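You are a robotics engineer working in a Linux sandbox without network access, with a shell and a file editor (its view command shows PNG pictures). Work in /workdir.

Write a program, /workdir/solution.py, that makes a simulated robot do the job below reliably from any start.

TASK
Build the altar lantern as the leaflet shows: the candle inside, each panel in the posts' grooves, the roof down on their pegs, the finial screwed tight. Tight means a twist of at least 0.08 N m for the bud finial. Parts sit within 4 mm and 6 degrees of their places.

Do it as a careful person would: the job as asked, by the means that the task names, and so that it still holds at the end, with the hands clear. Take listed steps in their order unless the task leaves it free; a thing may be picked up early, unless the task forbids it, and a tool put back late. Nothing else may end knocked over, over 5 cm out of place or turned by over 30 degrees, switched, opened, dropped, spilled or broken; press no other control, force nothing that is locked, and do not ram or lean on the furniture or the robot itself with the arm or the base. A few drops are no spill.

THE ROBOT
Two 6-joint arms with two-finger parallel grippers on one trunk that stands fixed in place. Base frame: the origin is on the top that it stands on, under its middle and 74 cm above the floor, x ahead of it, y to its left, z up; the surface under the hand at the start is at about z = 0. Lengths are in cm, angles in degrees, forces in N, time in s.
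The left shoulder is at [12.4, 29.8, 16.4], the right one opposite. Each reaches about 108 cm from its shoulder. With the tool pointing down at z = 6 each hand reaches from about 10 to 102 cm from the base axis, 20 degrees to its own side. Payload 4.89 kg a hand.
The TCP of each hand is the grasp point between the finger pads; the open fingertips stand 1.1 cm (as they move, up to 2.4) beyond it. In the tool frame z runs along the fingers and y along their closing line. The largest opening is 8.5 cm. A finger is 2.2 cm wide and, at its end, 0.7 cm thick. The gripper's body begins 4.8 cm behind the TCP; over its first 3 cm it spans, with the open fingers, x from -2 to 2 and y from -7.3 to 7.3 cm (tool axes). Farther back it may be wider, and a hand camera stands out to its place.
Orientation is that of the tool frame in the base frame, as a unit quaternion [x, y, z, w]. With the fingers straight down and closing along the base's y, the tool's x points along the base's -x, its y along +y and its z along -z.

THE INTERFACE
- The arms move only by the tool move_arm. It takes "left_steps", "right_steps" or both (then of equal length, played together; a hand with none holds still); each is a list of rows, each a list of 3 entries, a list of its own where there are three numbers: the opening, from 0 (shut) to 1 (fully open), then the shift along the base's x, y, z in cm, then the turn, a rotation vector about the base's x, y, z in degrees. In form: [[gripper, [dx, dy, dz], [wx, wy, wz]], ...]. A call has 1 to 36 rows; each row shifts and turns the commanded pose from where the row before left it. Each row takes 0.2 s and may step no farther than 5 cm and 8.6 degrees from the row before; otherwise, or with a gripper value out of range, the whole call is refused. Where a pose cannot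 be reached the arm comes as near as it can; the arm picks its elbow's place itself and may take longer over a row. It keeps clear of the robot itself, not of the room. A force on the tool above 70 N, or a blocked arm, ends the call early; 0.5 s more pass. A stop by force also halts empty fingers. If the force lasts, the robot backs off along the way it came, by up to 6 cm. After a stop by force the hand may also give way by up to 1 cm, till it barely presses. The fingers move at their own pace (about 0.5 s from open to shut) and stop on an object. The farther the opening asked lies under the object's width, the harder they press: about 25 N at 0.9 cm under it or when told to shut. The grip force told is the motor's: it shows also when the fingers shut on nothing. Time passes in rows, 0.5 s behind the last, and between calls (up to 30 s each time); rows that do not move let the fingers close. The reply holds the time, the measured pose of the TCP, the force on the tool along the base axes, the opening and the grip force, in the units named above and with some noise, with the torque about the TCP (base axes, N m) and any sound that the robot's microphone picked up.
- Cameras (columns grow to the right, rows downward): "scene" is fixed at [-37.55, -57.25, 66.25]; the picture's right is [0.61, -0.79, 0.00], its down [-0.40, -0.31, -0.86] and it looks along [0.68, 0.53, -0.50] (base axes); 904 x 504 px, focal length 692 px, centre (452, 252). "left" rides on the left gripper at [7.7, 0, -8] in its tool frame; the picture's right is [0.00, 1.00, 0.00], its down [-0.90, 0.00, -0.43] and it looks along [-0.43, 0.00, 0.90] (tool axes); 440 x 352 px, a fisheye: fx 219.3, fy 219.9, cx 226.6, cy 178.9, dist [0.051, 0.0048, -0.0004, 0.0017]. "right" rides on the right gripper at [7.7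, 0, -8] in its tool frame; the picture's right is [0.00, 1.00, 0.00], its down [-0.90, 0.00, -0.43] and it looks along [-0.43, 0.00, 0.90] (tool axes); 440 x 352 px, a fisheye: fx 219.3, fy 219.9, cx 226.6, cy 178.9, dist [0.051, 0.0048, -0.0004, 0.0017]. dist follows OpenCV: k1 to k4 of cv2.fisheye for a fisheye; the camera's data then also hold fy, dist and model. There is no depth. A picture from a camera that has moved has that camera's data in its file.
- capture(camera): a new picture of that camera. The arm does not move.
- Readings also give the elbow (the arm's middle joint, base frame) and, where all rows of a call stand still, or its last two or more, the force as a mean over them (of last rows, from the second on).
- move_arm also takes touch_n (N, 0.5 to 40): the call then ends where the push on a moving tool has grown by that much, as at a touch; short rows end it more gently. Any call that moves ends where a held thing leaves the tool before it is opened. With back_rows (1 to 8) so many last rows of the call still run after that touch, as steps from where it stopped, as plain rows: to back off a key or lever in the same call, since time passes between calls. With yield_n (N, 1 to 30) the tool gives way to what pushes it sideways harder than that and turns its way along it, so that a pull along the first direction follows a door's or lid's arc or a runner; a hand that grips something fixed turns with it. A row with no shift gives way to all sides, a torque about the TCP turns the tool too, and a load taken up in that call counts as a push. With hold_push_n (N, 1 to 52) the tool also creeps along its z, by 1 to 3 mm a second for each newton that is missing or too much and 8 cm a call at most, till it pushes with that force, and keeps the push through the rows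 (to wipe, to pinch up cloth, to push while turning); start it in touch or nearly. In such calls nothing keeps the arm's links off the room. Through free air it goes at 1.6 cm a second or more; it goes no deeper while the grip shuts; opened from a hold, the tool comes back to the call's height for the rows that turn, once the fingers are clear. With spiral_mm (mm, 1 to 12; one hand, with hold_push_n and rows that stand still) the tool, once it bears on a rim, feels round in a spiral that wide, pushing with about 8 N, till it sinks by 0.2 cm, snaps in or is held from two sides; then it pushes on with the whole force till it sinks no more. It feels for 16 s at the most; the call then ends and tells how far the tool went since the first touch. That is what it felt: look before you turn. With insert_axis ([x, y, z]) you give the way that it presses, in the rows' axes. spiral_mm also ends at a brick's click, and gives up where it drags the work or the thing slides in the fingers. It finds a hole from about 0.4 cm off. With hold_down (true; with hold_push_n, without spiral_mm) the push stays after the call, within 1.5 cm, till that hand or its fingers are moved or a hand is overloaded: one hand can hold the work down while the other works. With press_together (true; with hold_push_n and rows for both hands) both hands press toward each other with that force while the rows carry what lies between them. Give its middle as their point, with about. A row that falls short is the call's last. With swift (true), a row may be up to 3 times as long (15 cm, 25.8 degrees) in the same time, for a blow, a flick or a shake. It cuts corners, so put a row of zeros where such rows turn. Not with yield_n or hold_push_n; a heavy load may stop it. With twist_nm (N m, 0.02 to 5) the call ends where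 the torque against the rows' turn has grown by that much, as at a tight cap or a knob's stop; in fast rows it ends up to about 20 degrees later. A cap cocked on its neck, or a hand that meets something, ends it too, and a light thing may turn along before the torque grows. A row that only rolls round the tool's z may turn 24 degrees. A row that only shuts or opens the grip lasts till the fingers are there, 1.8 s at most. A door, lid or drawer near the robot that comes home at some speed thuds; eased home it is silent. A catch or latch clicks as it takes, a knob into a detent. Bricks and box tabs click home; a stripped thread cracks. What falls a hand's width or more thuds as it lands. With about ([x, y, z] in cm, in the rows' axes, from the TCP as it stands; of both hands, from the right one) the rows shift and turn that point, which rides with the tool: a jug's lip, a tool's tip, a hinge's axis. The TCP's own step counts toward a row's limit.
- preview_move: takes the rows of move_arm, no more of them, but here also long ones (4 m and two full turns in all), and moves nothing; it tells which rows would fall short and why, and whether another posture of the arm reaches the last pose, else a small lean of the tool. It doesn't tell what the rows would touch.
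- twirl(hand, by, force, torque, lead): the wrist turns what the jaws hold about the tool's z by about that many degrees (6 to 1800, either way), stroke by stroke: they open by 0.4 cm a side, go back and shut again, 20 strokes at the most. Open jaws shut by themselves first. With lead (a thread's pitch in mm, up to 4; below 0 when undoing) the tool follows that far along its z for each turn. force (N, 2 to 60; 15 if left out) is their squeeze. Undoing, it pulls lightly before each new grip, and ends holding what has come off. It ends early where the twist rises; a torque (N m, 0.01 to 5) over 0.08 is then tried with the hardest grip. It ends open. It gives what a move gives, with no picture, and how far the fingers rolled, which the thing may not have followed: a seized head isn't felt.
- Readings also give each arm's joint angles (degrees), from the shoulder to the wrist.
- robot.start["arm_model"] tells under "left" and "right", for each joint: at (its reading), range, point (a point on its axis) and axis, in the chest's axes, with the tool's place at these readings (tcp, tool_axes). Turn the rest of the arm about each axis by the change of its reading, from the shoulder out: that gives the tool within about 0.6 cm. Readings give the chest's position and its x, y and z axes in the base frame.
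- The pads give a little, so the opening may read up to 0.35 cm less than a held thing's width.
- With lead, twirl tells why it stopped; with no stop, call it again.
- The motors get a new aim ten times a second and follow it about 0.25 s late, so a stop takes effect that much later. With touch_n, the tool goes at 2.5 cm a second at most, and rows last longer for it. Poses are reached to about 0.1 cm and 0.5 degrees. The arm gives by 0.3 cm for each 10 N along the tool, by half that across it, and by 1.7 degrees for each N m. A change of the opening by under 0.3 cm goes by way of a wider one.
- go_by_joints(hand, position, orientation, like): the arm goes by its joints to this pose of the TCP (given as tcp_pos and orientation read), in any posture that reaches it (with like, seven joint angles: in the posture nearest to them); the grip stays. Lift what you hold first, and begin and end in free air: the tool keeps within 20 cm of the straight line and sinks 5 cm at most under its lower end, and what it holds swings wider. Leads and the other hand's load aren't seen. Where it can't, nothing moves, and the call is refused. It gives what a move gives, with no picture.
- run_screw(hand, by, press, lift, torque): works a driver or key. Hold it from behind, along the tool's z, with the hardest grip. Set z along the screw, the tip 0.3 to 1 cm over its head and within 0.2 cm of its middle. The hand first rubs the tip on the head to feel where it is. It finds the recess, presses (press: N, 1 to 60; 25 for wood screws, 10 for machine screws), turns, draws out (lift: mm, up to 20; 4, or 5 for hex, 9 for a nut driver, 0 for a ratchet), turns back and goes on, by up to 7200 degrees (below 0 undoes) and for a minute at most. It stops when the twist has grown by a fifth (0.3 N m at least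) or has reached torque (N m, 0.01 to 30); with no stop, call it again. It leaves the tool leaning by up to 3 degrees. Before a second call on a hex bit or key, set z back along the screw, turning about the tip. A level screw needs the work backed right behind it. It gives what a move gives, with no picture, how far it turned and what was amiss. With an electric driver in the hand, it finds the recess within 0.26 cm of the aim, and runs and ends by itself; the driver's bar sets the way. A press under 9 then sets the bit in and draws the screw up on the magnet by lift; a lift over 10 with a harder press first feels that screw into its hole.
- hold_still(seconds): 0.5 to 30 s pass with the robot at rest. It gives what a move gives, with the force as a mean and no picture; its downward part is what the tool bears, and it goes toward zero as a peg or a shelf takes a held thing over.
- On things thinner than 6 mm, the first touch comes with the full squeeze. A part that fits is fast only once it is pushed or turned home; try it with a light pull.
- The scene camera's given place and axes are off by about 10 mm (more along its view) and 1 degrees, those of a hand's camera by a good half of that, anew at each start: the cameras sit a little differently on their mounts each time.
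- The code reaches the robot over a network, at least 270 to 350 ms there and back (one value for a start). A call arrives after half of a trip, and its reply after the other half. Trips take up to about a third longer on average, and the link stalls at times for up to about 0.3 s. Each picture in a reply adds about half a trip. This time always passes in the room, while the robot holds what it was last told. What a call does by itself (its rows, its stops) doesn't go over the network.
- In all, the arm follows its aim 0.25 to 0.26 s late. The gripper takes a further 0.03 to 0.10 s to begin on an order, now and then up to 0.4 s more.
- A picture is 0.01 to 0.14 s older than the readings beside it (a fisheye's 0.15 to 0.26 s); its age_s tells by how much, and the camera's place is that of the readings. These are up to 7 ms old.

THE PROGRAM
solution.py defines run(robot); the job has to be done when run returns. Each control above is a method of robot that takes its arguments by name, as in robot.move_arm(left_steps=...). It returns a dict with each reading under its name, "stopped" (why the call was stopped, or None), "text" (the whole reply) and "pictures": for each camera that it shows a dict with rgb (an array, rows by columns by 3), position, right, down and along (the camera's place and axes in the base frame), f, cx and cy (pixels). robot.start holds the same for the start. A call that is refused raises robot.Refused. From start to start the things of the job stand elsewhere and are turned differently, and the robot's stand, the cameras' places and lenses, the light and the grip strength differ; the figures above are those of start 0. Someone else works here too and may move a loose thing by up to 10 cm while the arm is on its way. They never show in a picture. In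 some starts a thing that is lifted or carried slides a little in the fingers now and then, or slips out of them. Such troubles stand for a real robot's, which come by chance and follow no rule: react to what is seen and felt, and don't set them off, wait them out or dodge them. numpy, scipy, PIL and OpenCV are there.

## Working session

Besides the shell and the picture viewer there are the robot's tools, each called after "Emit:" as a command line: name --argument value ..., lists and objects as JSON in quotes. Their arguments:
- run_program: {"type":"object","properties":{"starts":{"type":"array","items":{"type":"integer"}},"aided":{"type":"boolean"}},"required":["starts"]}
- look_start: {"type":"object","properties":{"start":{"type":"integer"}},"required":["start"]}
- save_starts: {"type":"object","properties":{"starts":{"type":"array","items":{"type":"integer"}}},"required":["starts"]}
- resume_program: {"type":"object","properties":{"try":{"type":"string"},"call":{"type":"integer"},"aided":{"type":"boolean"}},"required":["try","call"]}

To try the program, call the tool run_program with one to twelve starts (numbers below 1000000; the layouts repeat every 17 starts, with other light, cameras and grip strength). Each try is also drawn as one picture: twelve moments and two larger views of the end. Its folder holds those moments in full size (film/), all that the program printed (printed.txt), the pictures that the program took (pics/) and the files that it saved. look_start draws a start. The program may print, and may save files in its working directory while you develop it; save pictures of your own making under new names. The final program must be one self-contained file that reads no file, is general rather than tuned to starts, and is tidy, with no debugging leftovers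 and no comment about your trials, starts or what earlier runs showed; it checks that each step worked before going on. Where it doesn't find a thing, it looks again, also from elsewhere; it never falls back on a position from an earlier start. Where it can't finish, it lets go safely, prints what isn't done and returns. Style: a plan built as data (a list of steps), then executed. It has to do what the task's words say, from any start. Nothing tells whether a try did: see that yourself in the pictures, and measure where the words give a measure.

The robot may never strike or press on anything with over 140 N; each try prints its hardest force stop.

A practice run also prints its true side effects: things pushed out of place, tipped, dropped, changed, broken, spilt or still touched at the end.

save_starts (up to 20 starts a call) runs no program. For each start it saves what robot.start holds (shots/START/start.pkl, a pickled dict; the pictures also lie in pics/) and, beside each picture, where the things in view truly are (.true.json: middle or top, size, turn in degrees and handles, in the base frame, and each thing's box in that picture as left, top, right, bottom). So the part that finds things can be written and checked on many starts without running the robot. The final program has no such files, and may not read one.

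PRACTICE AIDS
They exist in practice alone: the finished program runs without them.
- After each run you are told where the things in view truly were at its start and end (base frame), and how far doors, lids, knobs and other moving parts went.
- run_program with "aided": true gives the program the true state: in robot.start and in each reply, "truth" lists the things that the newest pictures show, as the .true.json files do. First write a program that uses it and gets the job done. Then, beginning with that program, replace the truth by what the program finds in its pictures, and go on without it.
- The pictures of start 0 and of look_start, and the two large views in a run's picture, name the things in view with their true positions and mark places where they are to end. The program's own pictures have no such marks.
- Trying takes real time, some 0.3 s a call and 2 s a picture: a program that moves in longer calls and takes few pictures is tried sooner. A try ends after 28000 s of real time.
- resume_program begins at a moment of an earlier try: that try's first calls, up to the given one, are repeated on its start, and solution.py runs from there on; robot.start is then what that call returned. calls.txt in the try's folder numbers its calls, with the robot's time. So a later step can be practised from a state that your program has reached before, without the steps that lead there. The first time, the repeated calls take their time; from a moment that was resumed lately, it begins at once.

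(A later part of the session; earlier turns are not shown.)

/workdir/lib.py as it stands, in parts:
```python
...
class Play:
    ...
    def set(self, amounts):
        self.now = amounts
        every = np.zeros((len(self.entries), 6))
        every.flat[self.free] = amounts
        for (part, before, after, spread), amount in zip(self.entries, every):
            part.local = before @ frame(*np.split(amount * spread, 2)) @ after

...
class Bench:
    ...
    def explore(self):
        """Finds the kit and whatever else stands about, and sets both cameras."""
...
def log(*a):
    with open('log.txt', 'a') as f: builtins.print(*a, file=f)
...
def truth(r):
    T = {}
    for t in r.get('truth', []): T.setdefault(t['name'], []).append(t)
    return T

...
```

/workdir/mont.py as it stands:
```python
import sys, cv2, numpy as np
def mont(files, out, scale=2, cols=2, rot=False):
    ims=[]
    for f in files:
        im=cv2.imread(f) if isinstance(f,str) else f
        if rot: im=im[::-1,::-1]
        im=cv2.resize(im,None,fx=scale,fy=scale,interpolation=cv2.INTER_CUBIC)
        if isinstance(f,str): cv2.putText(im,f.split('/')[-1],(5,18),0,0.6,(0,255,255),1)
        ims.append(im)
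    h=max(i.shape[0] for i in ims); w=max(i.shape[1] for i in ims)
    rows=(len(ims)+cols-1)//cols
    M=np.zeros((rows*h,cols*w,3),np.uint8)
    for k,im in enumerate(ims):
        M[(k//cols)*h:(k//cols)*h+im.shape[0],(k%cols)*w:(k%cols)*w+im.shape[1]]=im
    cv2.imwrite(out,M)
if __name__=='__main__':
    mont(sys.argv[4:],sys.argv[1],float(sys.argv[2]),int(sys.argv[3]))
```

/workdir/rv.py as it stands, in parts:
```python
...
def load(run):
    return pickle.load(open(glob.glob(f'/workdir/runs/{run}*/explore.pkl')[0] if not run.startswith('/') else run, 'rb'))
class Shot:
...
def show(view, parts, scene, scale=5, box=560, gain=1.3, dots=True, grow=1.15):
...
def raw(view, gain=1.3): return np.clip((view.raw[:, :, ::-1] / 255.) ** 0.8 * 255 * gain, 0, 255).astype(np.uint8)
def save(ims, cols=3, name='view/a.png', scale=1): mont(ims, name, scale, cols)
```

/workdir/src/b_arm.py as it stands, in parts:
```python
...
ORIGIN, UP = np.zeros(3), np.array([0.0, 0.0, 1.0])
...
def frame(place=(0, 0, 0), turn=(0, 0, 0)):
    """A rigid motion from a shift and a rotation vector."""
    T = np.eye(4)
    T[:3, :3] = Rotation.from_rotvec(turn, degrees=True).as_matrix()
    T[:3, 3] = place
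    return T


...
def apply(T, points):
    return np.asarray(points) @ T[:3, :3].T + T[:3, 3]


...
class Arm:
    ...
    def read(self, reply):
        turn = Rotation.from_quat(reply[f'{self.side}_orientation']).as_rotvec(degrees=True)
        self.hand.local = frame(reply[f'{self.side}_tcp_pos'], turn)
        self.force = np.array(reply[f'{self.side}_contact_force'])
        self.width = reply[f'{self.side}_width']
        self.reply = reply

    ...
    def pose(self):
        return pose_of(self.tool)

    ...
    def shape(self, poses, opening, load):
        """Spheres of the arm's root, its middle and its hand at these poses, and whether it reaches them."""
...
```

```bash
cd /workdir; sed -n '/STEP post 1/,$p' runs/019_start41/log.txt | grep -v '^   \[' | grep -v 'preview\|travel\|approach\|grasps' | cut -c1-150 | head -130
```

```text
STEP post 1 cpu 81
   look #33
sight post rack 0.89 817 [ 0.04 -0.01  0.    0.    0.    0.1 ]
   look #34
held post 0.82 165 foot [-0.01  0.    0.05] turn [-0.02  0.02 -3.59]
sight base 0.99 363 [ 0.04  0.02  0.    0.    0.   -0.01]
PROBE post [0. 0. 0.]
ENTRY True foot mm [-0.01  0.08 17.76]
PUSHED 0 foot mm [-0.03 -0.1  17.66]
PUSHED 2 foot mm [-0.38  0.49 17.36]
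PUSHED -4 foot mm [-0.89  0.1   7.86]
HOME True foot mm [-0.3   0.13  0.66]
   look #35
sight base 0.97 489 [-0.04 -0.    0.    0.    0.    0.05]
INSPECT post 0.90 148 [ 0.03 -0.01 -0.04 -0.02  0.24 -2.28]
STEP post 2 cpu 85
   look #36
sight post rack 0.95 626 [ 0.01 -0.02  0.    0.    0.   -0.07]
   look #37
held post 0.82 145 foot [ 0.02  0.01 -0.  ] turn [-0.    0.21  0.69]
sight base 0.97 486 [0.03 0.03 0.   0.   0.   0.02]
PROBE post [0. 0. 0.]
ENTRY False foot mm [ 0.36  0.   10.11]
HOME True foot mm [ 0.54 -0.05  1.31]
   look #38
sight base 0.97 569 [-0.01 -0.03  0.    0.    0.    0.03]
INSPECT post 0.95 125 [ 0.02  0.   -0.03 -0.04  0.22  0.43]
STEP post 3 cpu 88
   look #39
sight post rack 0.91 578 [-0.01  0.01  0.    0.    0.   -0.04]
   look #40
held post 0.89 146 foot [-0.03  0.02  0.01] turn [-0.02 -0.18 -0.08]
sight base 0.97 609 [-0.01  0.01  0.    0.    0.   -0.01]
PROBE post [0. 0. 0.]
ENTRY False foot mm [-0.76 -0.02 11.39]
HOME True foot mm [-0.86 -0.03  1.09]
   look #41
sight base 0.96 650 [ 0.01  0.04  0.    0.    0.   -0.05]
INSPECT post 0.96 123 [ 0.02 -0.01  0.03 -0.1   0.16  0.21]
STEP post 4 cpu 91
   look #42
sight post rack 0.89 582 [-0.04  0.02  0.    0.    0.    0.24]
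   look #43
held post 0.87 162 foot [-0.    0.01 -0.01] turn [0.03 0.05 6.17]
sight base 0.98 619 [-0.02 -0.03  0.    0.    0.   -0.06]
PROBE post [0. 0. 0.]
ENTRY True foot mm [ 0.01 -0.11 17.58]
PUSHED 0 foot mm [-0.57 -0.09 11.78]
HOME True foot mm [-0.48 -0.05  0.98]
   look #44
sight base 0.96 707 [-0.01  0.01  0.    0.    0.   -0.02]
INSPECT post 0.95 147 [ 0.03  0.01 -0.02 -0.06  0.25  0.92]
STEP post 5 cpu 95
   look #45
sight post rack 0.89 440 [ 0.03  0.03  0.    0.    0.   -0.04]
   look #46
held post 0.91 146 foot [-0.03  0.   -0.03] turn [ 0.03 -0.06  0.5 ]
sight base 0.91 743 [ 0.02 -0.03  0.    0.    0.   -0.02]
PROBE post [0. 0. 0.]
ENTRY False foot mm [ 0.01  0.03 11.8 ]
HOME True foot mm [-0.44 -0.07  1.3 ]
   look #47
sight base 0.92 780 [-0.02  0.04  0.    0.    0.   -0.01]
INSPECT post 0.94 126 [ 0.05 -0.02 -0.03 -0.13  0.34  0.18]
STEP post 6 cpu 99
   look #48
sight post rack 0.91 322 [-0.07  0.09  0.    0.    0.    0.13]
   look #49
held post 0.84 146 foot [-0.06  0.02  0.03] turn [-0.03 -0.22  0.68]
sight base 0.90 866 [ 0.04 -0.03  0.    0.    0.    0.01]
PROBE post [0. 0. 0.]
ENTRY False foot mm [ 0.33 -0.78 11.8 ]
HOME True foot mm [ 1.12 -1.22  0.8 ]
   look #50
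sight base 0.91 888 [ 0.   -0.03  0.    0.    0.   -0.31]
INSPECT post 0.95 127 [ 0.05 -0.01 -0.05 -0.01  0.24  0.42]
STEP panel 1 cpu 103
   look #51
sight panel rack 0.84 565 [ 0.02  0.01  0.    0.    0.   -0.03]
   look #52
held panel 0.89 55 foot [-0.07  0.   -0.  ] turn [-0.   -0.33  0.01]
sight base 0.90 798 [-0.08 -0.04  0.    0.    0.    0.04]
PROBE panel [0. 0. 0.]
ENTRY False foot mm [-0.86  0.85 92.61]
HOME True foot mm [ 0.25  0.36 12.01]
   look #53
held panel 0.79 55 foot [-0.02  0.02  0.  ] turn [-0.02 -0.1   0.06]
sight base 0.91 767 [-0.06  0.04  0.    0.    0.    0.56]
PROBE panel [0. 0. 0.]
ENTRY False foot mm [ 0.07 -0.11 91.99]
HOME True foot mm [ 0.9   0.86 11.69]
   look #54
held panel 0.80 54 foot [-0.03  0.   -0.  ] turn [ 0.   -0.12  0.01]
sight base 0.92 770 [0.   0.   0.   0.   0.   0.05]
PROBE panel [0.71 0.71 0.  ]
ENTRY False foot mm [ 0.32  0.21 90.3 ]
HOME True foot mm [ 1.05  0.64 11.6 ]
   look #55
held panel 0.79 54 foot [-0.03 -0.01 -0.  ] turn [ 0.02 -0.13  0.  ]
sight base 0.92 772 [-0.01  0.02  0.    0.    0.   -0.03]
PROBE panel [-0.71 -0.71  0.  ]
ENTRY False foot mm [-0.09  0.25 91.23]
HOME True foot mm [ 1.07  0.81 11.44]
   look #56
held panel 0.79 55 foot [0.01 0.   0.01] turn [0.   0.09 0.01]
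sight base 0.91 767 [-0.07  0.06  0.    0.    0.    0.77]
PROBE panel [-0.71  0.71  0.  ]
ENTRY False foot mm [ 0.39  0.72 92.37]
HOME True foot mm [ 0.95  0.61 11.37]
   look #57
held panel 0.75 54 foot [ 0.04 -0.    0.02] turn [ 0.02  0.24 -0.01]
sight base 0.91 770 [-0.06  0.12  0.    0.    0.    0.83]
PROBE panel [ 0.71 -0.71  0.  ]
ENTRY False foot mm [ 0.88 -0.28 91.19]
HOME True foot mm [ 1.01  0.93 11.5 ]
   look #58
held panel 0.86 53 foot [-0.05  0.   -0.01] turn [-0.01 -0.24  0.01]
sight base 0.90 769 [-0.04 -0.03  0.    0.    0.   -0.  ]
PROBE panel [0. 2. 0.]
ENTRY False foot mm [-0.42  0.19 92.56]
HOME True foot mm [ 0.92  0.53 11.16]
   look #59
held panel 0.67 52 foot [ 0.07  0.01 -0.  ] turn [-0.    0.37  0.04]
sight base 0.86 797 [0.03 0.03 0.   0.   0.   0.12]
PROBE panel [-0. -2.  0.]
ENTRY False foot mm [ 0.18  0.26 91.37]
HOME True foot mm [ 0.93  1.19 11.08]
   look #60
held panel 0.85 54 foot [-0.04 -0.01  0.  ] turn [ 0.01 -0.21 -0.06]
sight base 0.89 766 [-0.09 -0.06  0.    0.    0.    0.22]
```

```bash
cd /workdir; cat > summ.py <<'EOF'
import sys, glob, re
for pat in sys.argv[1:]:
  for d in sorted(glob.glob(f'runs/{pat}*')):
    L=open(d+'/log.txt').read().split('\n'); out=[]; cur=None
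    for l in L:
        if l.startswith('STEP'): cur=[l[5:].split(' cpu')[0].replace('panel ','L').replace('post ','P'),0,0,'']; out.append(cur); cpu=l.split('cpu')[-1]
        elif cur is None: continue
        elif l.startswith('approach') or l.startswith('upright'): cur[3]=l.split()[1][0]
        elif l.startswith('PROBE'): cur[1]+=1
        elif l.startswith('PUSHED'): cur[2]+=1
        elif l.startswith('find') : cur[0]+='?'
        elif l.startswith('TROUBLE') : cur[0]+='!'
        elif l.startswith('CRASH') : cur[0]+='CRASH'
    print(d[5:], ' '.join(f"{n}{a}" + (f"({p},{q})" if p>1 or q else '') for n,p,q,a in out), 'cpu', cpu)
EOF
python3 summ.py 019; for k in post panel roof finial candle; do echo $k; grep -h "^held $k\|^INSPECT $k" runs/019_start{34,35,37,39,40}/log.txt | sort | awk -v k=$k '{n[$1]++; if (n[$1]%(k=="post"||k=="panel"?3:1)==0) print}' | cut -c1-100; done
```

```text
019_start34 candle?l P1l P2l P3l P4l P5l P6l L1l L2l L3l L4l L5l L6l roofl finial on its studl finial tightl cpu  144
019_start35 candlel(1,1) P1l(1,3) P2l P3l(1,3) P4l P5l P6l(1,3) L1l L2l L3l L4l L5l L6l roofl finial on its studl finial tightl cpu  138
019_start37 candlel(1,1) P1l P2l P3r P4r P5r(2,5) P6r(3,10) L1r L2r L3r L4r L5r L6r roofr finial on its studr finial tightr cpu  140
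019_start39 candlel P1r P2r P3r P4r P5r(2,7) P6r L1r L2r(1,1) L3r L4r L5r L6r roofr finial on its studl finial tightl cpu  139
019_start40 candlel(1,1) P1l(1,1) P2l P3r(1,2) P4r P5r(1,1) P6r(2,6) L1r L2r L3r L4r L5r L6r roofr finial on its studl finial tightl cpu  141
019_start41 candlel(1,1) P1l(1,3) P2l P3l P4l(1,1) P5l P6l L1CRASHl(10,0) cpu  103
post
INSPECT post 0.86 127 [ 0.03 -0.01 -0.06 -0.08  0.18  0.65]
INSPECT post 0.88 128 [ 0.04  0.01 -0.07  0.06  0.28  0.11]
INSPECT post 0.90 123 [ 0.01  0.   -0.06  0.01  0.3   0.16]
INSPECT post 0.91 125 [ 0.02 -0.01 -0.01 -0.09  0.1   0.7 ]
INSPECT post 0.91 131 [ 0.02 -0.   -0.03 -0.12  0.28  0.73]
INSPECT post 0.93 125 [ 0.09  0.01 -0.13 -0.05  0.26  0.53]
INSPECT post 0.94 123 [ 0.02 -0.    0.02 -0.08  0.08  1.03]
INSPECT post 0.94 136 [ 0.06 -0.01 -0.02 -0.05  0.27  1.41]
INSPECT post 0.95 135 [ 0.03  0.    0.04 -0.06  0.29  0.26]
INSPECT post 0.97 138 [ 0.02 -0.01  0.05 -0.13  0.26  0.71]
held post 0.75 148 foot [-0.14  0.01  0.06] turn [ 0.   -0.61  0.28]
held post 0.78 148 foot [-0.05 -0.    0.03] turn [ 0.03 -0.17 -0.2 ]
held post 0.79 152 foot [-0.07  0.01 -0.01] turn [-0.02 -0.26  1.06]
held post 0.81 167 foot [-0.02  0.01  0.01] turn [ 0.01 -0.04 -0.86]
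held post 0.83 144 foot [-0.02  0.01  0.03] turn [ 0.03  0.01 -0.87]
held post 0.84 146 foot [0.05 0.02 0.02] turn [0.05 0.2  2.03]
held post 0.84 169 foot [-0.02  0.03 -0.01] turn [ 0.03 -0.02  0.05]
held post 0.85 146 foot [-0.07 -0.   -0.05] turn [ 0.06 -0.23  0.94]
held post 0.88 147 foot [-0.05  0.02 -0.11] turn [-0.05 -0.17  0.16]
held post 0.90 166 foot [-0.05  0.01 -0.08] turn [ 0.05 -0.12 -0.54]
held post 0.93 170 foot [-0.04  0.03 -0.03] turn [ 0.02 -0.02 -0.35]
panel
INSPECT panel 0.75 41 [-0.01  0.03  0.01 -0.07 -0.02  0.36]
INSPECT panel 0.83 39 [-0.02  0.01 -0.04 -0.03 -0.06  0.18]
INSPECT panel 0.84 39 [-0.03 -0.01 -0.11  0.04 -0.11 -0.06]
INSPECT panel 0.85 39 [-0.01 -0.02 -0.07  0.1  -0.02 -0.08]
INSPECT panel 0.86 42 [-0.02 -0.01 -0.02 -0.02 -0.08 -0.36]
INSPECT panel 0.88 38 [ 0.    0.01 -0.06 -0.05  0.   -0.12]
INSPECT panel 0.89 40 [-0.03 -0.02 -0.02  0.11 -0.1   0.33]
INSPECT panel 0.92 42 [-0.03  0.   -0.01 -0.14 -0.1   0.83]
INSPECT panel 0.94 39 [-0.    0.04 -0.05 -0.15 -0.01  0.27]
INSPECT panel 0.99 43 [-0.04  0.04 -0.03  0.06 -0.11  0.87]
held panel 0.55 61 foot [-0.04  0.03  0.08] turn [-0.03 -0.33  0.08]
held panel 0.58 56 foot [0.   0.03 0.08] turn [0.01 0.03 0.09]
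held panel 0.59 66 foot [0.13 0.01 0.04] turn [-0.03  0.71 -0.01]
held panel 0.61 59 foot [0.02 0.03 0.1 ] turn [-0.03  0.16  0.1 ]
held panel 0.65 61 foot [-0.02  0.03  0.11] turn [-0.02 -0.09  0.09]
held panel 0.67 71 foot [ 0.02  0.01 -0.  ] turn [-0.02  0.11 -0.05]
held panel 0.71 60 foot [-0.02  0.03  0.08] turn [-0.03 -0.1   0.09]
held panel 0.73 70 foot [-0.07  0.   -0.01] turn [-0.01 -0.42 -0.  ]
held panel 0.81 70 foot [ 0.06  0.01 -0.  ] turn [ 0.03  0.27 -0.01]
held panel 0.92 70 foot [-0.01  0.01 -0.01] turn [-0.01 -0.09  0.01]
roof
INSPECT roof 0.86 199 [-0.    0.    0.02 -0.27 -0.   -0.02]
INSPECT roof 0.86 199 [-0.01  0.01  0.01 -0.29 -0.1  -0.  ]
INSPECT roof 0.86 205 [-0.   -0.    0.02  0.1   0.06  0.  ]
INSPECT roof 0.88 200 [-0.01  0.01  0.06 -0.13  0.12 -0.03]
INSPECT roof 0.88 201 [-0.   -0.    0.03  0.18 -0.01  0.02]
held roof 0.76 168 foot [-0.03  0.02  0.02] turn [-0.07 -0.04 -0.01]
held roof 0.80 170 foot [-0.01  0.02  0.01] turn [-0.01 -0.    0.09]
held roof 0.84 162 foot [0.04 0.05 0.02] turn [-0.04  0.    0.47]
held roof 0.85 163 foot [-0.01  0.03 -0.02] turn [-0.04  0.03 -0.23]
held roof 0.86 167 foot [-0.03  0.03 -0.02] turn [-0.06 -0.05 -0.09]
finial
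INSPECT finial 0.63 38 [-0.   -0.02 -0.07 -0.06 -0.05  0.  ]
INSPECT finial 0.67 37 [-0.01  0.01 -0.16  0.09 -0.06  0.  ]
INSPECT finial 0.71 38 [-0.    0.07 -0.22  0.06 -0.13  0.  ]
INSPECT finial 0.78 39 [-0.06 -0.03 -0.04 -0.09  0.04  0.  ]
INSPECT finial 0.81 37 [-0.01 -0.01  0.   -0.02 -0.11  0.  ]
INSPECT finial 0.83 37 [-0.02 -0.05 -0.07 -0.1  -0.01 -0.  ]
INSPECT finial 0.84 35 [-0.01 -0.02  0.01  0.02 -0.1   0.  ]
INSPECT finial 0.84 39 [-0.02 -0.04 -0.05 -0.06 -0.    0.  ]
INSPECT finial 0.88 38 [-0.04 -0.01 -0.13 -0.1   0.02  0.  ]
INSPECT finial 0.93 38 [ 0.   -0.02 -0.1  -0.1  -0.08  0.  ]
held finial 0.64 27 foot [ 0.    0.02 -0.08] turn [ 0.02 -0.    0.  ]
held finial 0.73 28 foot [-0.01  0.   -0.12] turn [ 0.2  -0.35  0.  ]
held finial 0.75 29 foot [ 0.02 -0.02 -0.05] turn [-0.08 -0.05  0.  ]
held finial 0.75 32 foot [-0.02  0.05 -0.04] turn [0.23 0.14 0.  ]
held finial 0.77 30 foot [-0.01  0.02 -0.13] turn [ 0.18  0.1  -0.  ]
candle
INSPECT candle 0.87 45 [-0.03 -0.03  0.04  0.14  0.02  0.  ]
INSPECT candle 0.90 43 [-0.04 -0.    0.08  0.01 -0.13 -0.  ]
INSPECT candle 0.96 44 [ 0.01 -0.01  0.04  0.01 -0.03  0.  ]
INSPECT candle 0.96 45 [ 0.    0.03  0.05 -0.04  0.06  0.  ]
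INSPECT candle 0.97 44 [-0.01 -0.01  0.13  0.02  0.04  0.  ]
held candle 0.66 32 foot [ 0.04  0.02 -0.08] turn [ 0.01 -0.01  0.  ]
held candle 0.68 35 foot [ 0.01  0.05 -0.06] turn [-0.14  0.    0.  ]
held candle 0.68 37 foot [ 0.01 -0.01  0.01] turn [ 0.1 -0.   0. ]
held candle 0.71 35 foot [ 0.01  0.   -0.05] turn [ 0.27 -0.    0.  ]
held candle 0.84 32 foot [-0.    0.   -0.13] turn [-0.22  0.13  0.  ]
```

```bash
cd /workdir; sed -n '/STEP panel 1/,/look #53/p' runs/019_start41/log.txt | cut -c1-260; for s in 37 39 40 35; do echo == $s; sed -n '/STEP post 1/,/STEP panel 1/p' runs/019_start$s/log.txt | grep  'STEP\|^held\|PROBE\|ENTRY\|PUSHED\|INSPECT' | awk '/STEP/{if(p)printf "%s",b; b=""; p=0} {b=b $0 "\n"} /PUSHED 2/{p=1} END{if(p)printf "%s",b}' | cut -c1-100; done
```

```text
STEP panel 1 cpu 103
grasps [('l', 0, 0, 180, 3.0), ('l', 0, 0, 0, 3.0), ('l', 180, 0, 0, 3.0)] 16
approach left (0, 0, 180) room 3.6 2.8
   preview every row is in reach
   [528] l 19r  pose=[34.   10.03 14.74 -5.85 -0.12] miss=[ 0.54 -1.37 -0.64] F=[-0.5  0.7 -0.5] w=1.68 g=0.1  
   look #51
sight panel rack 0.84 565 [ 0.02  0.01  0.    0.    0.   -0.03]
   [530] l 2r  pose=[33.99 10.19 14.52 -5.39 -0.12] miss=[ 0.54 -0.54 -0.76] F=[ 0.3 -0.8  0. ] w=1.68 g=0.0  
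   [533] l 9r {'touch_n': 6} pose=[34.05 10.14 10.14 -5.39 -0.12] miss=[ 1.14 -1.04 -1.36] F=[-0.6 -1.   0.2] w=1.68 g=0.0  
   [534] l 2r  pose=[34.01 10.18 10.1  -5.39 -0.12] miss=[ 1.39 -0.94 -0.86] F=[0.8 0.7 0.2] w=1.68 g=0.2  
   [535] l 2r {'touch_n': 6} pose=[34.   10.2   9.58 -5.39 -0.12] miss=[ 1.29 -0.74 -1.06] F=[ 0.1  0.3 -0.1] w=1.68 g=0.0  
   [537] l 2r  pose=[34.   10.2   9.58 -5.39 -0.12] miss=[ 1.29 -0.74 -1.06] F=[ 1.  -0.3  1.3] w=0.49 g=23.8  
   [539] l 7r  pose=[33.96 10.21 12.68 -5.39 -0.12] miss=[ 0.89 -0.64 -0.06] F=[ 0.1 -0.1 -0.7] w=0.49 g=24.2  
travel left [ 33.69  -2.55  23.98 -90.67   0.  ] room 2.8
   [544] l 21r  pose=[ 33.89  -2.55  23.86 -90.97  -0.  ] miss=[ 1.97  0.04 -1.2 ] F=[ 0.5  0.7 -0.1] w=0.49 g=24.4  
   look #52
held panel 0.89 55 foot [-0.07  0.   -0.  ] turn [-0.   -0.33  0.01]
sight base 0.90 798 [-0.08 -0.04  0.    0.    0.    0.04]
PROBE panel [0. 0. 0.]
   [547] l 2r  pose=[ 33.62  -2.45  23.75 -90.49  -0.  ] miss=[ 1.71  0.39 -0.14] F=[-0.3  0.2 -0.2] w=0.49 g=24.2  
   [549] l 2r  pose=[ 33.54  -2.52  23.55 -90.49  -0.  ] miss=[ 1.28 -0.11 -0.19] F=[-0.7  0.3  0.4] w=0.49 g=24.5  
   [550] l 2r  pose=[ 33.63  -2.48  23.38 -90.4   -0.  ] miss=[ 1.91 -0.07  0.03] F=[-0.2 -0.5  0.3] w=0.49 g=24.2  
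   [551] l 2r  pose=[ 33.48  -2.47  23.18 -90.49  -0.  ] miss=[ 0.85 -0.01  0.04] F=[-0.5  0.1 -1. ] w=0.49 g=24.8  
   [552] l 2r  pose=[ 33.56  -2.57  22.97 -90.49  -0.  ] miss=[ 0.9  -0.97 -0.05] F=[-0.2  0.   0.3] w=0.49 g=25.3  
   [554] l 2r  pose=[ 33.53  -2.4   22.77 -90.49  -0.  ] miss=[ 0.48 -0.03 -0.14] F=[ 0.2  0.7 -0.3] w=0.49 g=24.4  
   [557] l 11r {'touch_n': 4} pose=[ 33.66  -2.39  21.64 -90.4   -0.  ] miss=[1.78 0.07 0.97] F=[ 0.8  0.8 -1.2] w=0.49 g=25.0  
ENTRY False foot mm [-0.86  0.85 92.61]
   [562] l 28r {'touch_n': 5} pose=[ 33.57  -2.46  13.6  -90.49   0.16] miss=[ 0.88 -0.63 18.18] F=[ 0.2 -0.5 -0.2] w=0.49 g=23.8 stopped in row 25 (left hand): the force on the tool changed by as much as was asked; the commanded pose now lies on the row's lin
   [565] l 11r {'hold_push_n': 8, 'insert_axis': [0, 0, -1]} pose=[ 33.58  -2.49  13.58 -90.49  -0.  ] miss=[ 0.98 -0.93 -0.2 ] F=[ 0.8 -0.6  9.5] w=0.49 g=24.6  
   [568] l 11r {'hold_push_n': 14, 'insert_axis': [0, 0, -1]} pose=[ 33.61  -2.5   13.58 -90.49  -0.  ] miss=[ 1.28 -1.03  0.  ] F=[ 0.6  0.3 13.7] w=0.49 g=24.5  
HOME True foot mm [ 0.25  0.36 12.01]
   [573] l 19r  pose=[ 33.47  -2.45  23.42 -90.65  -0.08] miss=[-0.12 -0.53 -5.59] F=[ 0.1 -0.7 -0.4] w=0.49 g=24.5  
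   look #53
== 37
STEP post 5 cpu 96
held post 0.90 166 foot [-0.05  0.01 -0.08] turn [ 0.05 -0.12 -0.54]
PROBE post [0. 0. 0.]
ENTRY True foot mm [-0.04  2.24 20.85]
PUSHED 0 foot mm [-0.64  2.23 20.75]
PUSHED 2 foot mm [-1.    2.1  20.75]
PUSHED -4 foot mm [-1.36  2.12 20.75]
PUSHED 6 foot mm [-0.77  2.45 20.75]
PUSHED -8 foot mm [-1.21  2.53 20.75]
held post 0.91 146 foot [-0.08  0.01  0.03] turn [ 0.01 -0.3  -0.13]
PROBE post [0. 0. 0.]
ENTRY False foot mm [-0.09 -0.06 10.88]
INSPECT post 0.91 128 [ 0.05 -0.01 -0.06 -0.06  0.33  0.39]
STEP post 6 cpu 101
held post 0.75 148 foot [-0.14  0.01  0.06] turn [ 0.   -0.61  0.28]
PROBE post [0. 0. 0.]
ENTRY True foot mm [-0.35  1.49 19.61]
PUSHED 0 foot mm [-0.56  1.68 19.51]
PUSHED 2 foot mm [-0.53  1.89 19.51]
PUSHED -4 foot mm [-0.74  2.15 19.51]
PUSHED 6 foot mm [-0.12  2.24 19.71]
PUSHED -8 foot mm [-0.69  2.54 19.71]
held post 0.78 148 foot [-0.05 -0.    0.03] turn [ 0.03 -0.17 -0.2 ]
PROBE post [0. 0. 0.]
ENTRY True foot mm [-0.92 -0.23 19.18]
PUSHED 0 foot mm [-1.12 -0.04 19.08]
PUSHED 2 foot mm [-1.    0.18 19.08]
PUSHED -4 foot mm [-1.02  0.11 19.08]
PUSHED 6 foot mm [-1.12  0.71 19.18]
PUSHED -8 foot mm [-1.01  0.51 19.18]
held post 0.77 148 foot [0.03 0.   0.03] turn [ 0.02  0.2  -0.32]
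PROBE post [0.71 0.71 0.  ]
ENTRY False foot mm [-0.12 -0.85 10.82]
INSPECT post 0.88 128 [ 0.04  0.01 -0.07  0.06  0.28  0.11]
== 39
STEP post 5 cpu 97
held post 0.80 166 foot [-0.09  0.03 -0.02] turn [ 0.03 -0.35 -1.98]
PROBE post [0. 0. 0.]
ENTRY True foot mm [-0.59 -0.21 20.3 ]
PUSHED 0 foot mm [-0.82  0.02 20.2 ]
PUSHED 2 foot mm [-1.11 -0.18 20.2 ]
PUSHED -4 foot mm [-1.25 -0.46 20.2 ]
PUSHED 6 foot mm [-1.32 -0.42 20.2 ]
PUSHED -8 foot mm [-1.11 -0.54 20.2 ]
held post 0.81 167 foot [-0.02  0.01  0.01] turn [ 0.01 -0.04 -0.86]
PROBE post [0. 0. 0.]
ENTRY True foot mm [ 0.3   0.23 18.57]
PUSHED 0 foot mm [ 0.23  0.21 18.37]
PUSHED 2 foot mm [ 0.07  0.32 10.97]
INSPECT post 0.86 150 [ 0.04  0.01 -0.04 -0.06  0.24  2.18]
== 40
STEP post 3 cpu 92
held post 0.84 146 foot [0.05 0.02 0.02] turn [0.05 0.2  2.03]
PROBE post [0. 0. 0.]
ENTRY True foot mm [-0.16 -0.29 18.2 ]
PUSHED 0 foot mm [ 0.1  -0.46 15.7 ]
PUSHED 2 foot mm [ 0.59 -0.97 14.7 ]
INSPECT post 0.96 122 [ 0.01 -0.    0.06 -0.11  0.03  1.28]
STEP post 6 cpu 103
held post 0.81 144 foot [-0.08  0.01  0.03] turn [ 0.02 -0.25  2.72]
PROBE post [0. 0. 0.]
ENTRY True foot mm [ 0.36  1.72 19.72]
PUSHED 0 foot mm [ 0.26  1.92 19.72]
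PUSHED 2 foot mm [ 0.51  2.14 19.62]
PUSHED -4 foot mm [ 0.08  2.14 19.62]
PUSHED 6 foot mm [ 0.5   2.18 19.62]
PUSHED -8 foot mm [-0.12  2.5  19.72]
held post 0.83 144 foot [-0.02  0.01  0.03] turn [ 0.03  0.01 -0.87]
PROBE post [0. 0. 0.]
ENTRY True foot mm [ 0.72  0.06 17.7 ]
PUSHED 0 foot mm [ 0.29 -0.02 14.6 ]
INSPECT post 0.91 125 [ 0.02 -0.01 -0.01 -0.09  0.1   0.7 ]
== 35
STEP post 1 cpu 82
held post 0.72 150 foot [-0.01  0.01 -0.15] turn [0.04 0.17 4.16]
PROBE post [0. 0. 0.]
ENTRY True foot mm [ 0.56 -0.06 20.14]
PUSHED 0 foot mm [ 0.69 -0.29 20.04]
PUSHED 2 foot mm [ 0.68 -0.02 20.14]
PUSHED -4 foot mm [ 0.28  0.02 15.44]
INSPECT post 0.82 153 [ 0.06 -0.02 -0.14 -0.14  0.32 -1.45]
STEP post 3 cpu 89
held post 0.85 146 foot [-0.01 -0.   -0.02] turn [0.08 0.1  3.36]
PROBE post [0. 0. 0.]
ENTRY True foot mm [ 0.21  0.27 18.66]
PUSHED 0 foot mm [-0.87 -0.37 18.56]
PUSHED 2 foot mm [-1.13 -0.22 18.65]
PUSHED -4 foot mm [-0.42 -0.59 10.65]
INSPECT post 0.95 154 [ 0.05 -0.02 -0.02 -0.11  0.2  -1.27]
STEP post 6 cpu 100
held post 0.83 168 foot [-0.13  0.02 -0.01] turn [ 0.03 -0.5   0.02]
PROBE post [0. 0. 0.]
ENTRY True foot mm [-0.72  0.51 20.16]
PUSHED 0 foot mm [ 0.36  0.58 19.76]
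PUSHED 2 foot mm [ 0.34  0.61 19.76]
PUSHED -4 foot mm [ 0.17  0.04 14.96]
INSPECT post 0.90 124 [ 0.09  0.   -0.13 -0.05  0.24  0.03]
```

```bash
cd /workdir; grep -h -A3 "STEP panel" runs/019_start{34,35,37,39,40}/log.txt | grep approach | awk '{print $2,$3,$4,$5}' | sort | uniq -c; cat > t.py <<'EOF'
from rv import *
O=load('019_start41'); ims=[]
for i in (50,52,56):
    s=Shot(O[i]); ims.append(cv2.resize(raw(s.view),None,fx=1.8,fy=1.8,interpolation=cv2.INTER_CUBIC))
    print([ (t['centre'],t['yaw'],t['tilt']) for t in s.truth['lantern post']], [(t['centre'],t['yaw'],t['tilt']) for t in s.truth['pierced panel'] if t['centre'][2]>6])
im=cv2.imread(sorted(glob.glob('runs/019_start41/film/*'))[-3]); print(sorted(glob.glob('runs/019_start41/film/*')), im.shape)
ims.append(cv2.resize(im,(792,int(792*im.shape[0]/im.shape[1]))))
save(ims,2)
EOF
OMP_NUM_THREADS=1 python3 t.py;  sed -n '/STEP post 5/,/PUSHED 0/p' runs/019_start37/log.txt | tail -16 | cut -c1-160
```

```text
      5 left (0, 0, 0)
      7 left (0, 0, 180)
      8 right (0, 0, 0)
     10 right (0, 0, 180)
[([28.0, 4.2, 7.8], 89.0, 0), ([27.8, -9.0, 7.8], -90.0, 0), ([33.7, 0.8, 7.8], 30.0, 0), ([22.2, -5.7, 7.8], -150.0, 0), ([33.6, -5.8, 7.8], -31.0, 0), ([22.3, 0.9, 7.8], 148.0, 0)] []
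[([28.0, 4.2, 7.8], 89.0, 0), ([27.8, -9.0, 7.8], -90.0, 0), ([33.7, 0.8, 7.8], 30.0, 0), ([22.2, -5.7, 7.8], -150.0, 0), ([33.6, -5.8, 7.8], -31.0, 0), ([22.3, 0.9, 7.8], 148.0, 0)] [([33.9, -2.5, 18.5], -91.0, 0)]
[([27.8, 4.4, 7.8], 91.0, 0), ([27.9, -8.8, 7.8], -89.0, 0), ([33.5, 1.2, 7.8], 30.0, 0), ([22.2, -5.6, 7.8], -149.0, 0), ([33.6, -5.5, 7.8], -29.0, 0), ([22.1, 1.0, 7.8], 150.0, 0)] [([33.5, -2.1, 18.2], -90.0, 0)]
['runs/019_start41/film/00_0s.png', 'runs/019_start41/film/01_28s.png', 'runs/019_start41/film/02_75s.png', 'runs/019_start41/film/03_109s.png', 'runs/019_start41/film/04_145s.png', 'runs/019_start41/film/05_191s.png', 'runs/019_start41/film/06_270s.png', 'runs/019_start41/film/07_337s.png', 'runs/019_start41/film/08_419s.png', 'runs/019_start41/film/09_548s.png', 'runs/019_start41/film/10_678s.png', 'runs/019_start41/film/11_795s.png'] (400, 640, 3)
   [454] r 2r  pose=[19.61 21.18 12.09 16.44  0.23] miss=[-1.07  0.54 -0.99] F=[-0.4  0.1  0. ] w=3.43 g=0.0  
   [455] r 2r  pose=[19.61 21.18 12.09 16.44  0.23] miss=[-1.07  0.54 -0.99] F=[-0.9 -0.2 -0.3] w=2.0 g=27.7  
   [458] r 7r  pose=[19.66 21.1  15.08 16.44  0.23] miss=[-0.57 -0.26 -1.09] F=[0.2 0.2 0. ] w=2.0 g=28.2  
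travel right [  31.51   -1.03   16.39 -151.89    0.  ] room 2.8
   [466] r 36r  pose=[  31.4    -0.71   16.37 -152.23   -0.  ] miss=[-1.08  3.19 -0.2 ] F=[-0.9 -0.2  0. ] w=2.0 g=28.3  
   [467] r 1r  pose=[  31.39   -0.71   16.37 -152.23   -0.  ] miss=[-1.18  3.19 -0.2 ] F=[ 0.4  0.6 -0.9] w=2.0 g=28.6  
   look #46
held post 0.90 166 foot [-0.05  0.01 -0.08] turn [ 0.05 -0.12 -0.54]
sight base 0.93 754 [ 0.04  0.01  0.    0.    0.   -0.07]
PROBE post [0. 0. 0.]
   [470] r 2r  pose=[  31.67   -1.08   16.11 -152.23   -0.  ] miss=[-0.07 -0.75 -0.63] F=[ 0.9  0.4 -1.1] w=2.0 g=27.9  
   [471] r 2r  pose=[  31.6    -1.02   15.9  -152.23    0.11] miss=[-0.13 -0.73 -0.72] F=[ 0.2  0.4 -0.3] w=2.0 g=27.7  
   [474] r 18r {'touch_n': 4} pose=[  31.72   -1.2    14.79 -152.23    0.11] miss=[ 1.07 -2.53  8.62] F=[0.2 0.  0.9] w=2.0 g=28.0 stopped in row 13 (right hand
ENTRY True foot mm [-0.04  2.24 20.85]
   [476] r 5r {'hold_push_n': 7, 'insert_axis': [0, 0, -1]} pose=[  31.71   -1.21   14.78 -151.65   -0.25] miss=[ 0.97 -2.63 -0.1 ] F=[-0.4 -1.2  7.7] w=2.0 g=2
PUSHED 0 foot mm [-0.64  2.23 20.75]
```

View /workdir/view/a.png

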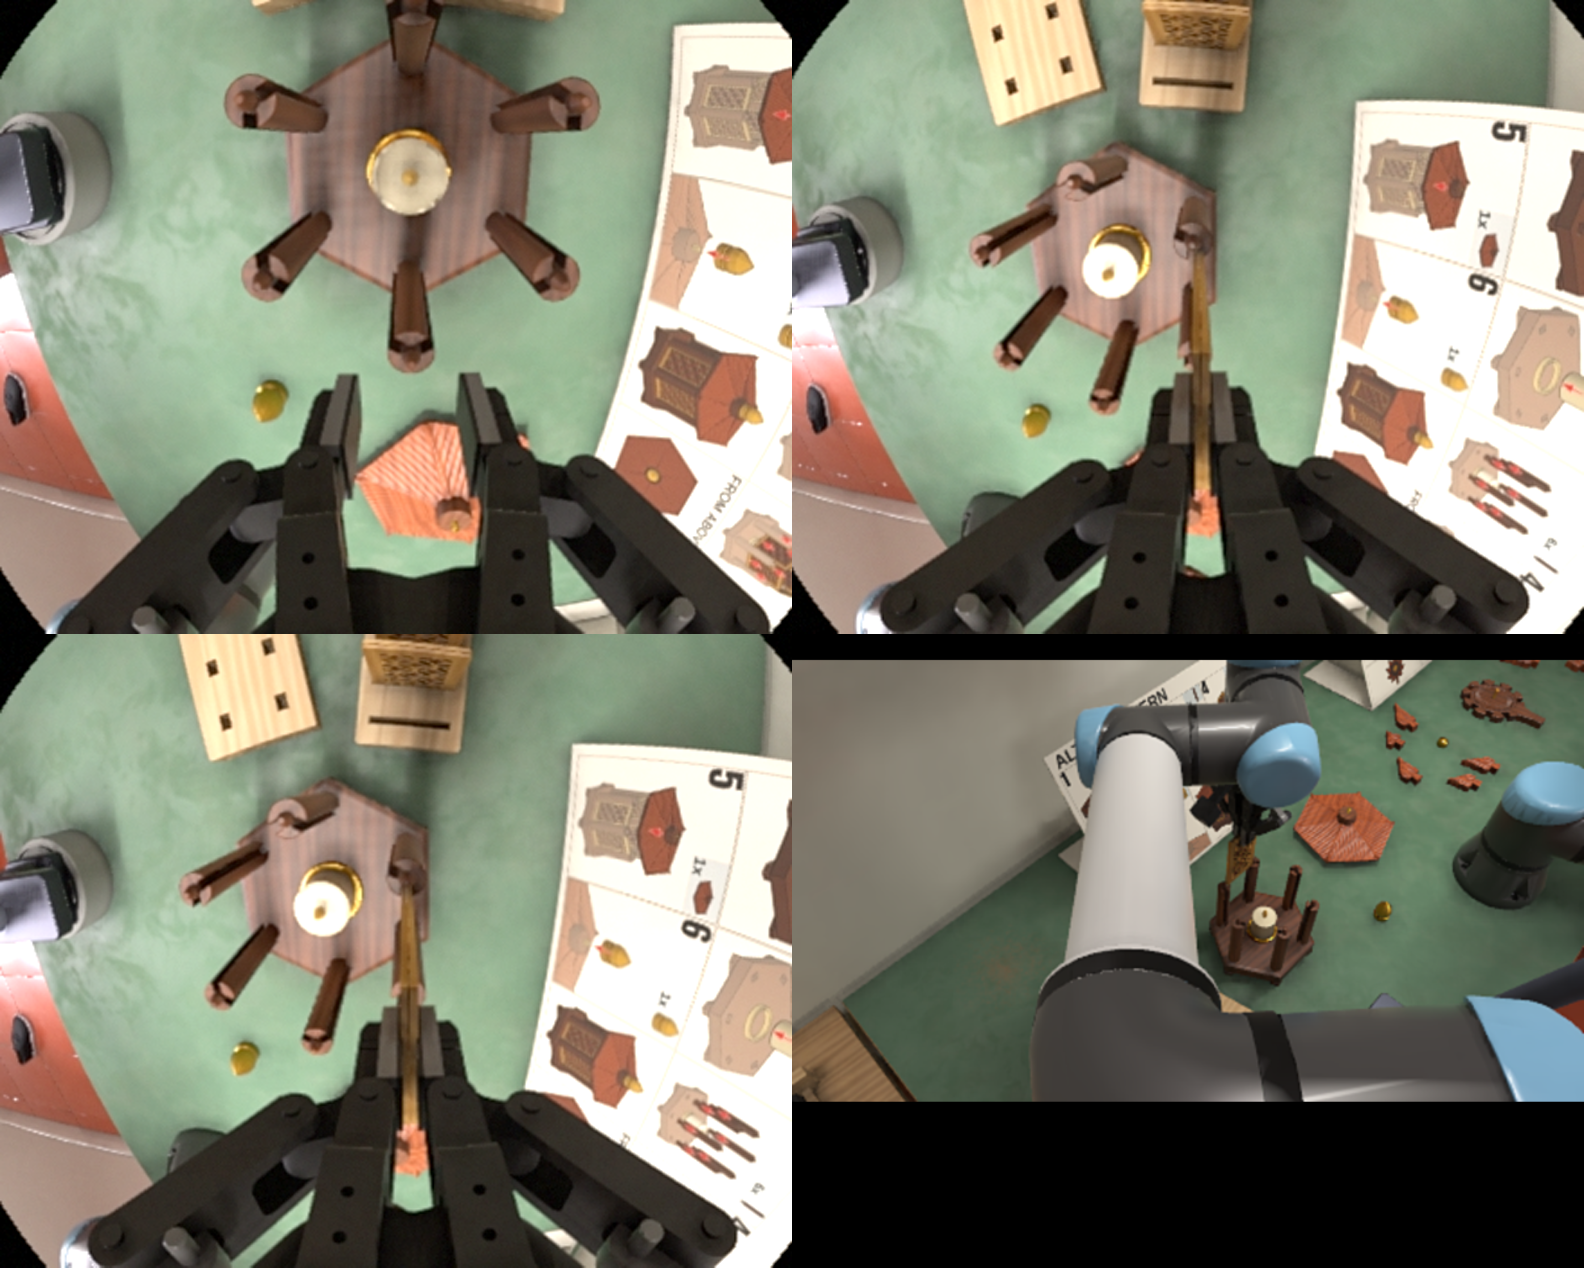

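```bash
cd /workdir; for s in 34 35 37 39 40; do sed -n '/STEP panel 1/,/STEP roof/p' runs/019_start$s/log.txt | sed -n '/ENTRY/,/HOME/p' | grep -v ENTRY | sed -E 's/.*(touch_n|hold_push_n)..? ([0-9]+).*pose=\[ *[-0-9.]+ +[-0-9.]+ +([-0-9.]+) +[-0-9.]+ +([-0-9.]+).*F=(\[[^]]*\]).*/\1 \2 z=\3 p=\4 \5/' | tr '\n' ' ' | sed 's/HOME[^]]*\]/&\n/g'; done;  sed -n '/STEP panel 1/,$p' runs/019_start41/log.txt | sed -n '/ENTRY/,/HOME/p' | grep -v ENTRY | sed -E 's/.*(touch_n|hold_push_n)..? ([0-9]+).*pose=\[ *[-0-9.]+ +[-0-9.]+ +([-0-9.]+) +[-0-9.]+ +([-0-9.]+).*F=(\[[^]]*\]).*/\1 \2 z=\3 p=\4 \5/' | tr '\n' ' ' | sed 's/HOME[^]]*\]/&\n/g'
```

```text
touch_n 5 z=12.29 p=-0.01 [-0.3 -1.1  0.5] HOME True foot mm [-0.    0.81 -0.07]
 touch_n 5 z=12.3 p=0.07 [-0.1 -0.7  1.4] HOME True foot mm [ 0.01  0.   -0.14]
 touch_n 5 z=12.38 p=-0.11 [-0.8  0.2  1. ] HOME True foot mm [ 0.32 -0.53 -0.49]
 touch_n 5 z=12.39 p=-0.16 [-0.7 -0.4  0.8] HOME True foot mm [-0.55  0.44  0.37]
 touch_n 5 z=12.46 p=0.14 [-0.1  0.2  0.4] HOME True foot mm [ 0.44  0.2  -0.26]
 touch_n 5 z=12.46 p=-0.4 [ 0.3  0.3 -0.2] HOME True foot mm [-0.39  0.49  0.33]
 touch_n 5 z=12.4 p=-0.04 [0.1 0.  0. ] HOME True foot mm [ 0.39 -0.13 -0.14]
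 touch_n 5 z=12.35 p=0.11 [-0.1  0.2  0.8] HOME True foot mm [ 0.5   0.37 -0.71]
 touch_n 5 z=12.39 p=0.04 [0.5 1.  1.3] HOME True foot mm [-0.29 -0.32  0.31]
 touch_n 5 z=12.45 p=-0.06 [-0.7 -0.5  0.1] HOME True foot mm [ 0.27 -0.24 -0.52]
 touch_n 5 z=12.41 p=-0.57 [ 0.7 -0.1 -0.7] HOME True foot mm [ 0.1  -0.35 -0.56]
 touch_n 5 z=12.4 p=0. [1.1 0.1 0.1] HOME True foot mm [ 0.39 -0.05 -0.38]
 touch_n 5 z=12.4 p=-0.33 [-0.8 -0.5  0.8] HOME True foot mm [ 0.01 -0.39 -0.36]
 touch_n 5 z=12.32 p=0.22 [-0.8  1.3  1.1] HOME True foot mm [ 0.24  0.99 -0.21]
 touch_n 5 z=12.44 p=0.11 [-0.9  0.   1.1] HOME True foot mm [ 0.88  0.34 -0.54]
 touch_n 5 z=12.4 p=0.08 [-0.2 -0.7  0.9] HOME True foot mm [1.17 0.13 0.25]
 touch_n 5 z=12.45 p=-0.14 [0.  0.2 0.7] HOME True foot mm [-0.14 -0.35  0.45]
 touch_n 5 z=12.42 p=0.53 [-1.1 -1.4  0. ] HOME True foot mm [ 0.14 -0.39 -0.11]
 touch_n 5 z=12.43 p=0.16 [0.5 1.  1.2] HOME True foot mm [ 0.06 -0.08 -0.76]
 hold_push_n 7 z=21.74 p=0.23 [-0.4  0.1  0.3] PUSHED 0 foot mm [-0.08  0.42 91.71] touch_n 5 z=12.47 p=0.23 [0.1 1.4 0.8] HOME True foot mm [-0.08  0.51 -0.99]
 touch_n 5 z=12.38 p=-0.26 [-0.4  0.1  0.1] HOME True foot mm [-0.18 -0.15 -0.59]
 touch_n 5 z=12.42 p=0.09 [-0.2 -0.7  0.8] HOME True foot mm [ 0.32  0.03 -0.33]
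 touch_n 5 z=12.47 p=0. [-0.6  0.1 -0.1] HOME True foot mm [-0.01 -0.05 -0.45]
 touch_n 5 z=12.37 p=0.1 [0.  0.7 1.1] HOME True foot mm [ 0.35 -0.08 -0.51]
 touch_n 5 z=12.48 p=0. [0.3 0.  1.1] HOME True foot mm [ 0.56  0.79 -0.57]
 touch_n 5 z=12.53 p=0.23 [-0.1  0.6  0.6] HOME True foot mm [-0.44 -0.33  0.3 ]
 touch_n 5 z=12.42 p=0.47 [-0.3  0.5  0.7] HOME True foot mm [-0.69 -0.25  0.4 ]
 touch_n 5 z=12.47 p=0.21 [-0.3  0.2  0.2] HOME True foot mm [-0.3   0.03  0.56]
 touch_n 5 z=12.42 p=0.01 [0.2 0.3 1.3] HOME True foot mm [-0.66 -0.51  0.2 ]
 touch_n 5 z=12.41 p=0.1 [-0.9  0.9  0.2] HOME True foot mm [ 0.6  -0.48 -1.21]
 touch_n 5 z=13.6 p=0.16 [ 0.2 -0.5 -0.2] hold_push_n 8 z=13.58 p=-0. [ 0.8 -0.6  9.5] hold_push_n 14 z=13.58 p=-0. [ 0.6  0.3 13.7] HOME True foot mm [ 0.25  0.36 12.01]
 touch_n 5 z=13.56 p=-0.16 [0.8 0.2 0. ] hold_push_n 8 z=13.56 p=-0.08 [-0.3  0.9  7.2] hold_push_n 14 z=13.55 p=-0.08 [-2.4  2.2 12.4] HOME True foot mm [ 0.9   0.86 11.69]
 touch_n 5 z=13.55 p=-0.08 [-0.7 -0.2  0.8] hold_push_n 8 z=13.55 p=-0.08 [-0.8  2.   7.9] hold_push_n 14 z=13.54 p=0. [-1.8  1.2 13.7] HOME True foot mm [ 1.05  0.64 11.6 ]
 touch_n 5 z=13.55 p=-0.16 [0.7 0.8 1. ] hold_push_n 8 z=13.53 p=-0.08 [ 1.3 -2.2  7.1] hold_push_n 14 z=13.52 p=-0. [-0.5  0.  13.7] HOME True foot mm [ 1.07  0.81 11.44]
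 touch_n 5 z=13.57 p=-0.08 [-0.2 -1.4  1. ] hold_push_n 8 z=13.55 p=-0.16 [-0.6 -1.   6.9] hold_push_n 14 z=13.52 p=0.08 [-1.4 -2.  13.8] HOME True foot mm [ 0.95  0.61 11.37]
 touch_n 5 z=13.56 p=-0.16 [0.  0.4 0.9] hold_push_n 8 z=13.56 p=-0.24 [0.7 3.1 7.6] hold_push_n 14 z=13.55 p=-0.08 [ 0.8  2.4 14.5] HOME True foot mm [ 1.01  0.93 11.5 ]
 touch_n 5 z=13.54 p=-0.08 [-1.2 -0.5  0.2] hold_push_n 8 z=13.53 p=-0.24 [-1.7  0.2  8.1] hold_push_n 14 z=13.51 p=-0. [-2.9  0.2 15.1] HOME True foot mm [ 0.92  0.53 11.16]
 touch_n 5 z=13.52 p=-0.08 [1.3 0.3 0.7] hold_push_n 8 z=13.51 p=-0.16 [1.4 1.  7. ] hold_push_n 14 z=13.5 p=-0.07 [ 0.7  1.3 15.5] HOME True foot mm [ 0.93  1.19 11.08]
 touch_n 5 z=13.56 p=0.08 [ 1.4 -2.1  0.4] hold_push_n 8 z=13.51 p=-0.08 [ 0.4 -2.8  9.4] hold_push_n 14 z=13.5 p=0. [ 0.8  0.3 14. ] HOME True foot mm [ 1.08  0.13 11.03]
 touch_n 5 z=13.52 p=-0.08 [ 0.7 -0.8  0.1] hold_push_n 8 z=13.52 p=-0.08 [ 1.9 -1.8  9.7] hold_push_n 14 z=13.52 p=0. [ 0.5  0.9 14.1] HOME True foot mm [-0.9   0.33 11.2 ]
 
```

```bash
cd /workdir; cat > heldset.py <<'EOF'
from rv import *
NAMES={'post':('lantern post',6.5),'panel':('pierced panel',5.0),'candle':('battery candle',3.1),'roof':('lantern roof',3.2),'finial':('bud finial',2.1)}
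def heldshots(pats):
    for pat in pats:
        for d in sorted(glob.glob(f'/workdir/runs/{pat}*')):
            O=load(d+'/explore.pkl')
            for i,o in enumerate(O):
                if any(c=='hand' for _,_,c in o['parts']):
                    s=Shot(o); n,h=NAMES[s.held.kind]; s.tag=f"{d.split('start')[-1]}#{i}"
                    c=apply(s.held.pose,h*UP); T=s.truth.get(n,[])
                    if not T: continue
                    t=min(T,key=lambda t:np.linalg.norm(t['centre']-c)); s.true=t; s.mid=h
                    s.err=lambda s=s: (np.array(s.true['centre'])-apply(s.held.pose,s.mid*UP))@s.hand.pose[:3,:3]
                    if np.linalg.norm(s.err())<4: yield s
if __name__=='__main__':
    last=None
    for s in heldshots(sys.argv[1:]):
        e=s.err(); st=s.tag.split('#')[0]
        if st!=last: print('\n'+st,end=': '); last=st
        print(f"{s.held.kind[:3]}{e[2]:.1f}"+(f"(x{e[0]:.1f})" if abs(e[0])>0.15 else '')+(f"(t{s.true['tilt']})" if s.true['tilt'] else ''),end=' ')
EOF
sed -i '1i import sys' heldset.py; OMP_NUM_THREADS=1 python3 heldset.py 019
```

```text
34: can0.0 pos0.1 pos-0.1 pos-0.0 pos-0.0 pos0.1 pos0.0 pan0.0 pan0.0 pan0.0 pan-0.0 pan0.0 pan0.0 roo0.1 fin0.0 
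35: can0.0(t1) pos0.0 pos0.0 pos-0.0 pos0.1 pos-0.0 pos0.0 pan-0.0 pan0.0 pan-0.0 pan0.0 pan-0.1 pan0.1 roo0.1 fin0.0 
37: can0.0 pos0.1 pos-0.0 pos0.1 pos-0.0 pos-0.0 pos0.1 pos0.0 pos-0.1 pos-0.1 pan-0.0 pan-0.0 pan0.0 pan-0.0 pan0.0(t1) pan0.0 roo0.1 fin0.1 
39: can0.0 pos0.0 pos-0.0 pos0.0 pos0.0 pos0.0 pos-0.0 pos-0.0 pan0.0 pan0.0 pan0.0 pan-0.0 pan0.1 pan0.0 roo0.1 fin0.0 
40: can0.0 pos0.0 pos-0.0 pos0.0 pos0.0 pos0.1 pos0.0 pos-0.0 pan-0.0 pan0.0 pan-0.0 pan0.0 pan-0.1 pan-0.0 roo0.0 fin0.0(t1) 
41: can0.0 pos0.0 pos0.0 pos-0.0 pos0.0 pos0.1 pos0.0 pan1.2 pan1.2 pan1.1(x0.2) pan1.2 pan1.2 pan1.1 pan1.1 pan1.1(x0.2) pan1.1 pan1.1 
```

```bash
cd /workdir; cat > t.py <<'EOF'
from heldset import *
ims=[]; seen=set()
for s in heldshots(['019']):
    st=s.tag.split('#')[0]
    if s.held.kind=='panel' and st not in seen:
        seen.add(st); p=s.held
        if st=='41': p.local=p.local@frame((0,0,-1.17))
        im=show(s.view,[p],s.scene,box=640,gain=1.5)[:,220:420]; im2=show(s.view,[p],s.scene,box=640,gain=1.5,dots=False)[:,260:380]; ims.append(np.hstack([im,im2]))
save(ims,6)
EOF
OMP_NUM_THREADS=1 python3 t.py && echo ok
```

```text
ok
```

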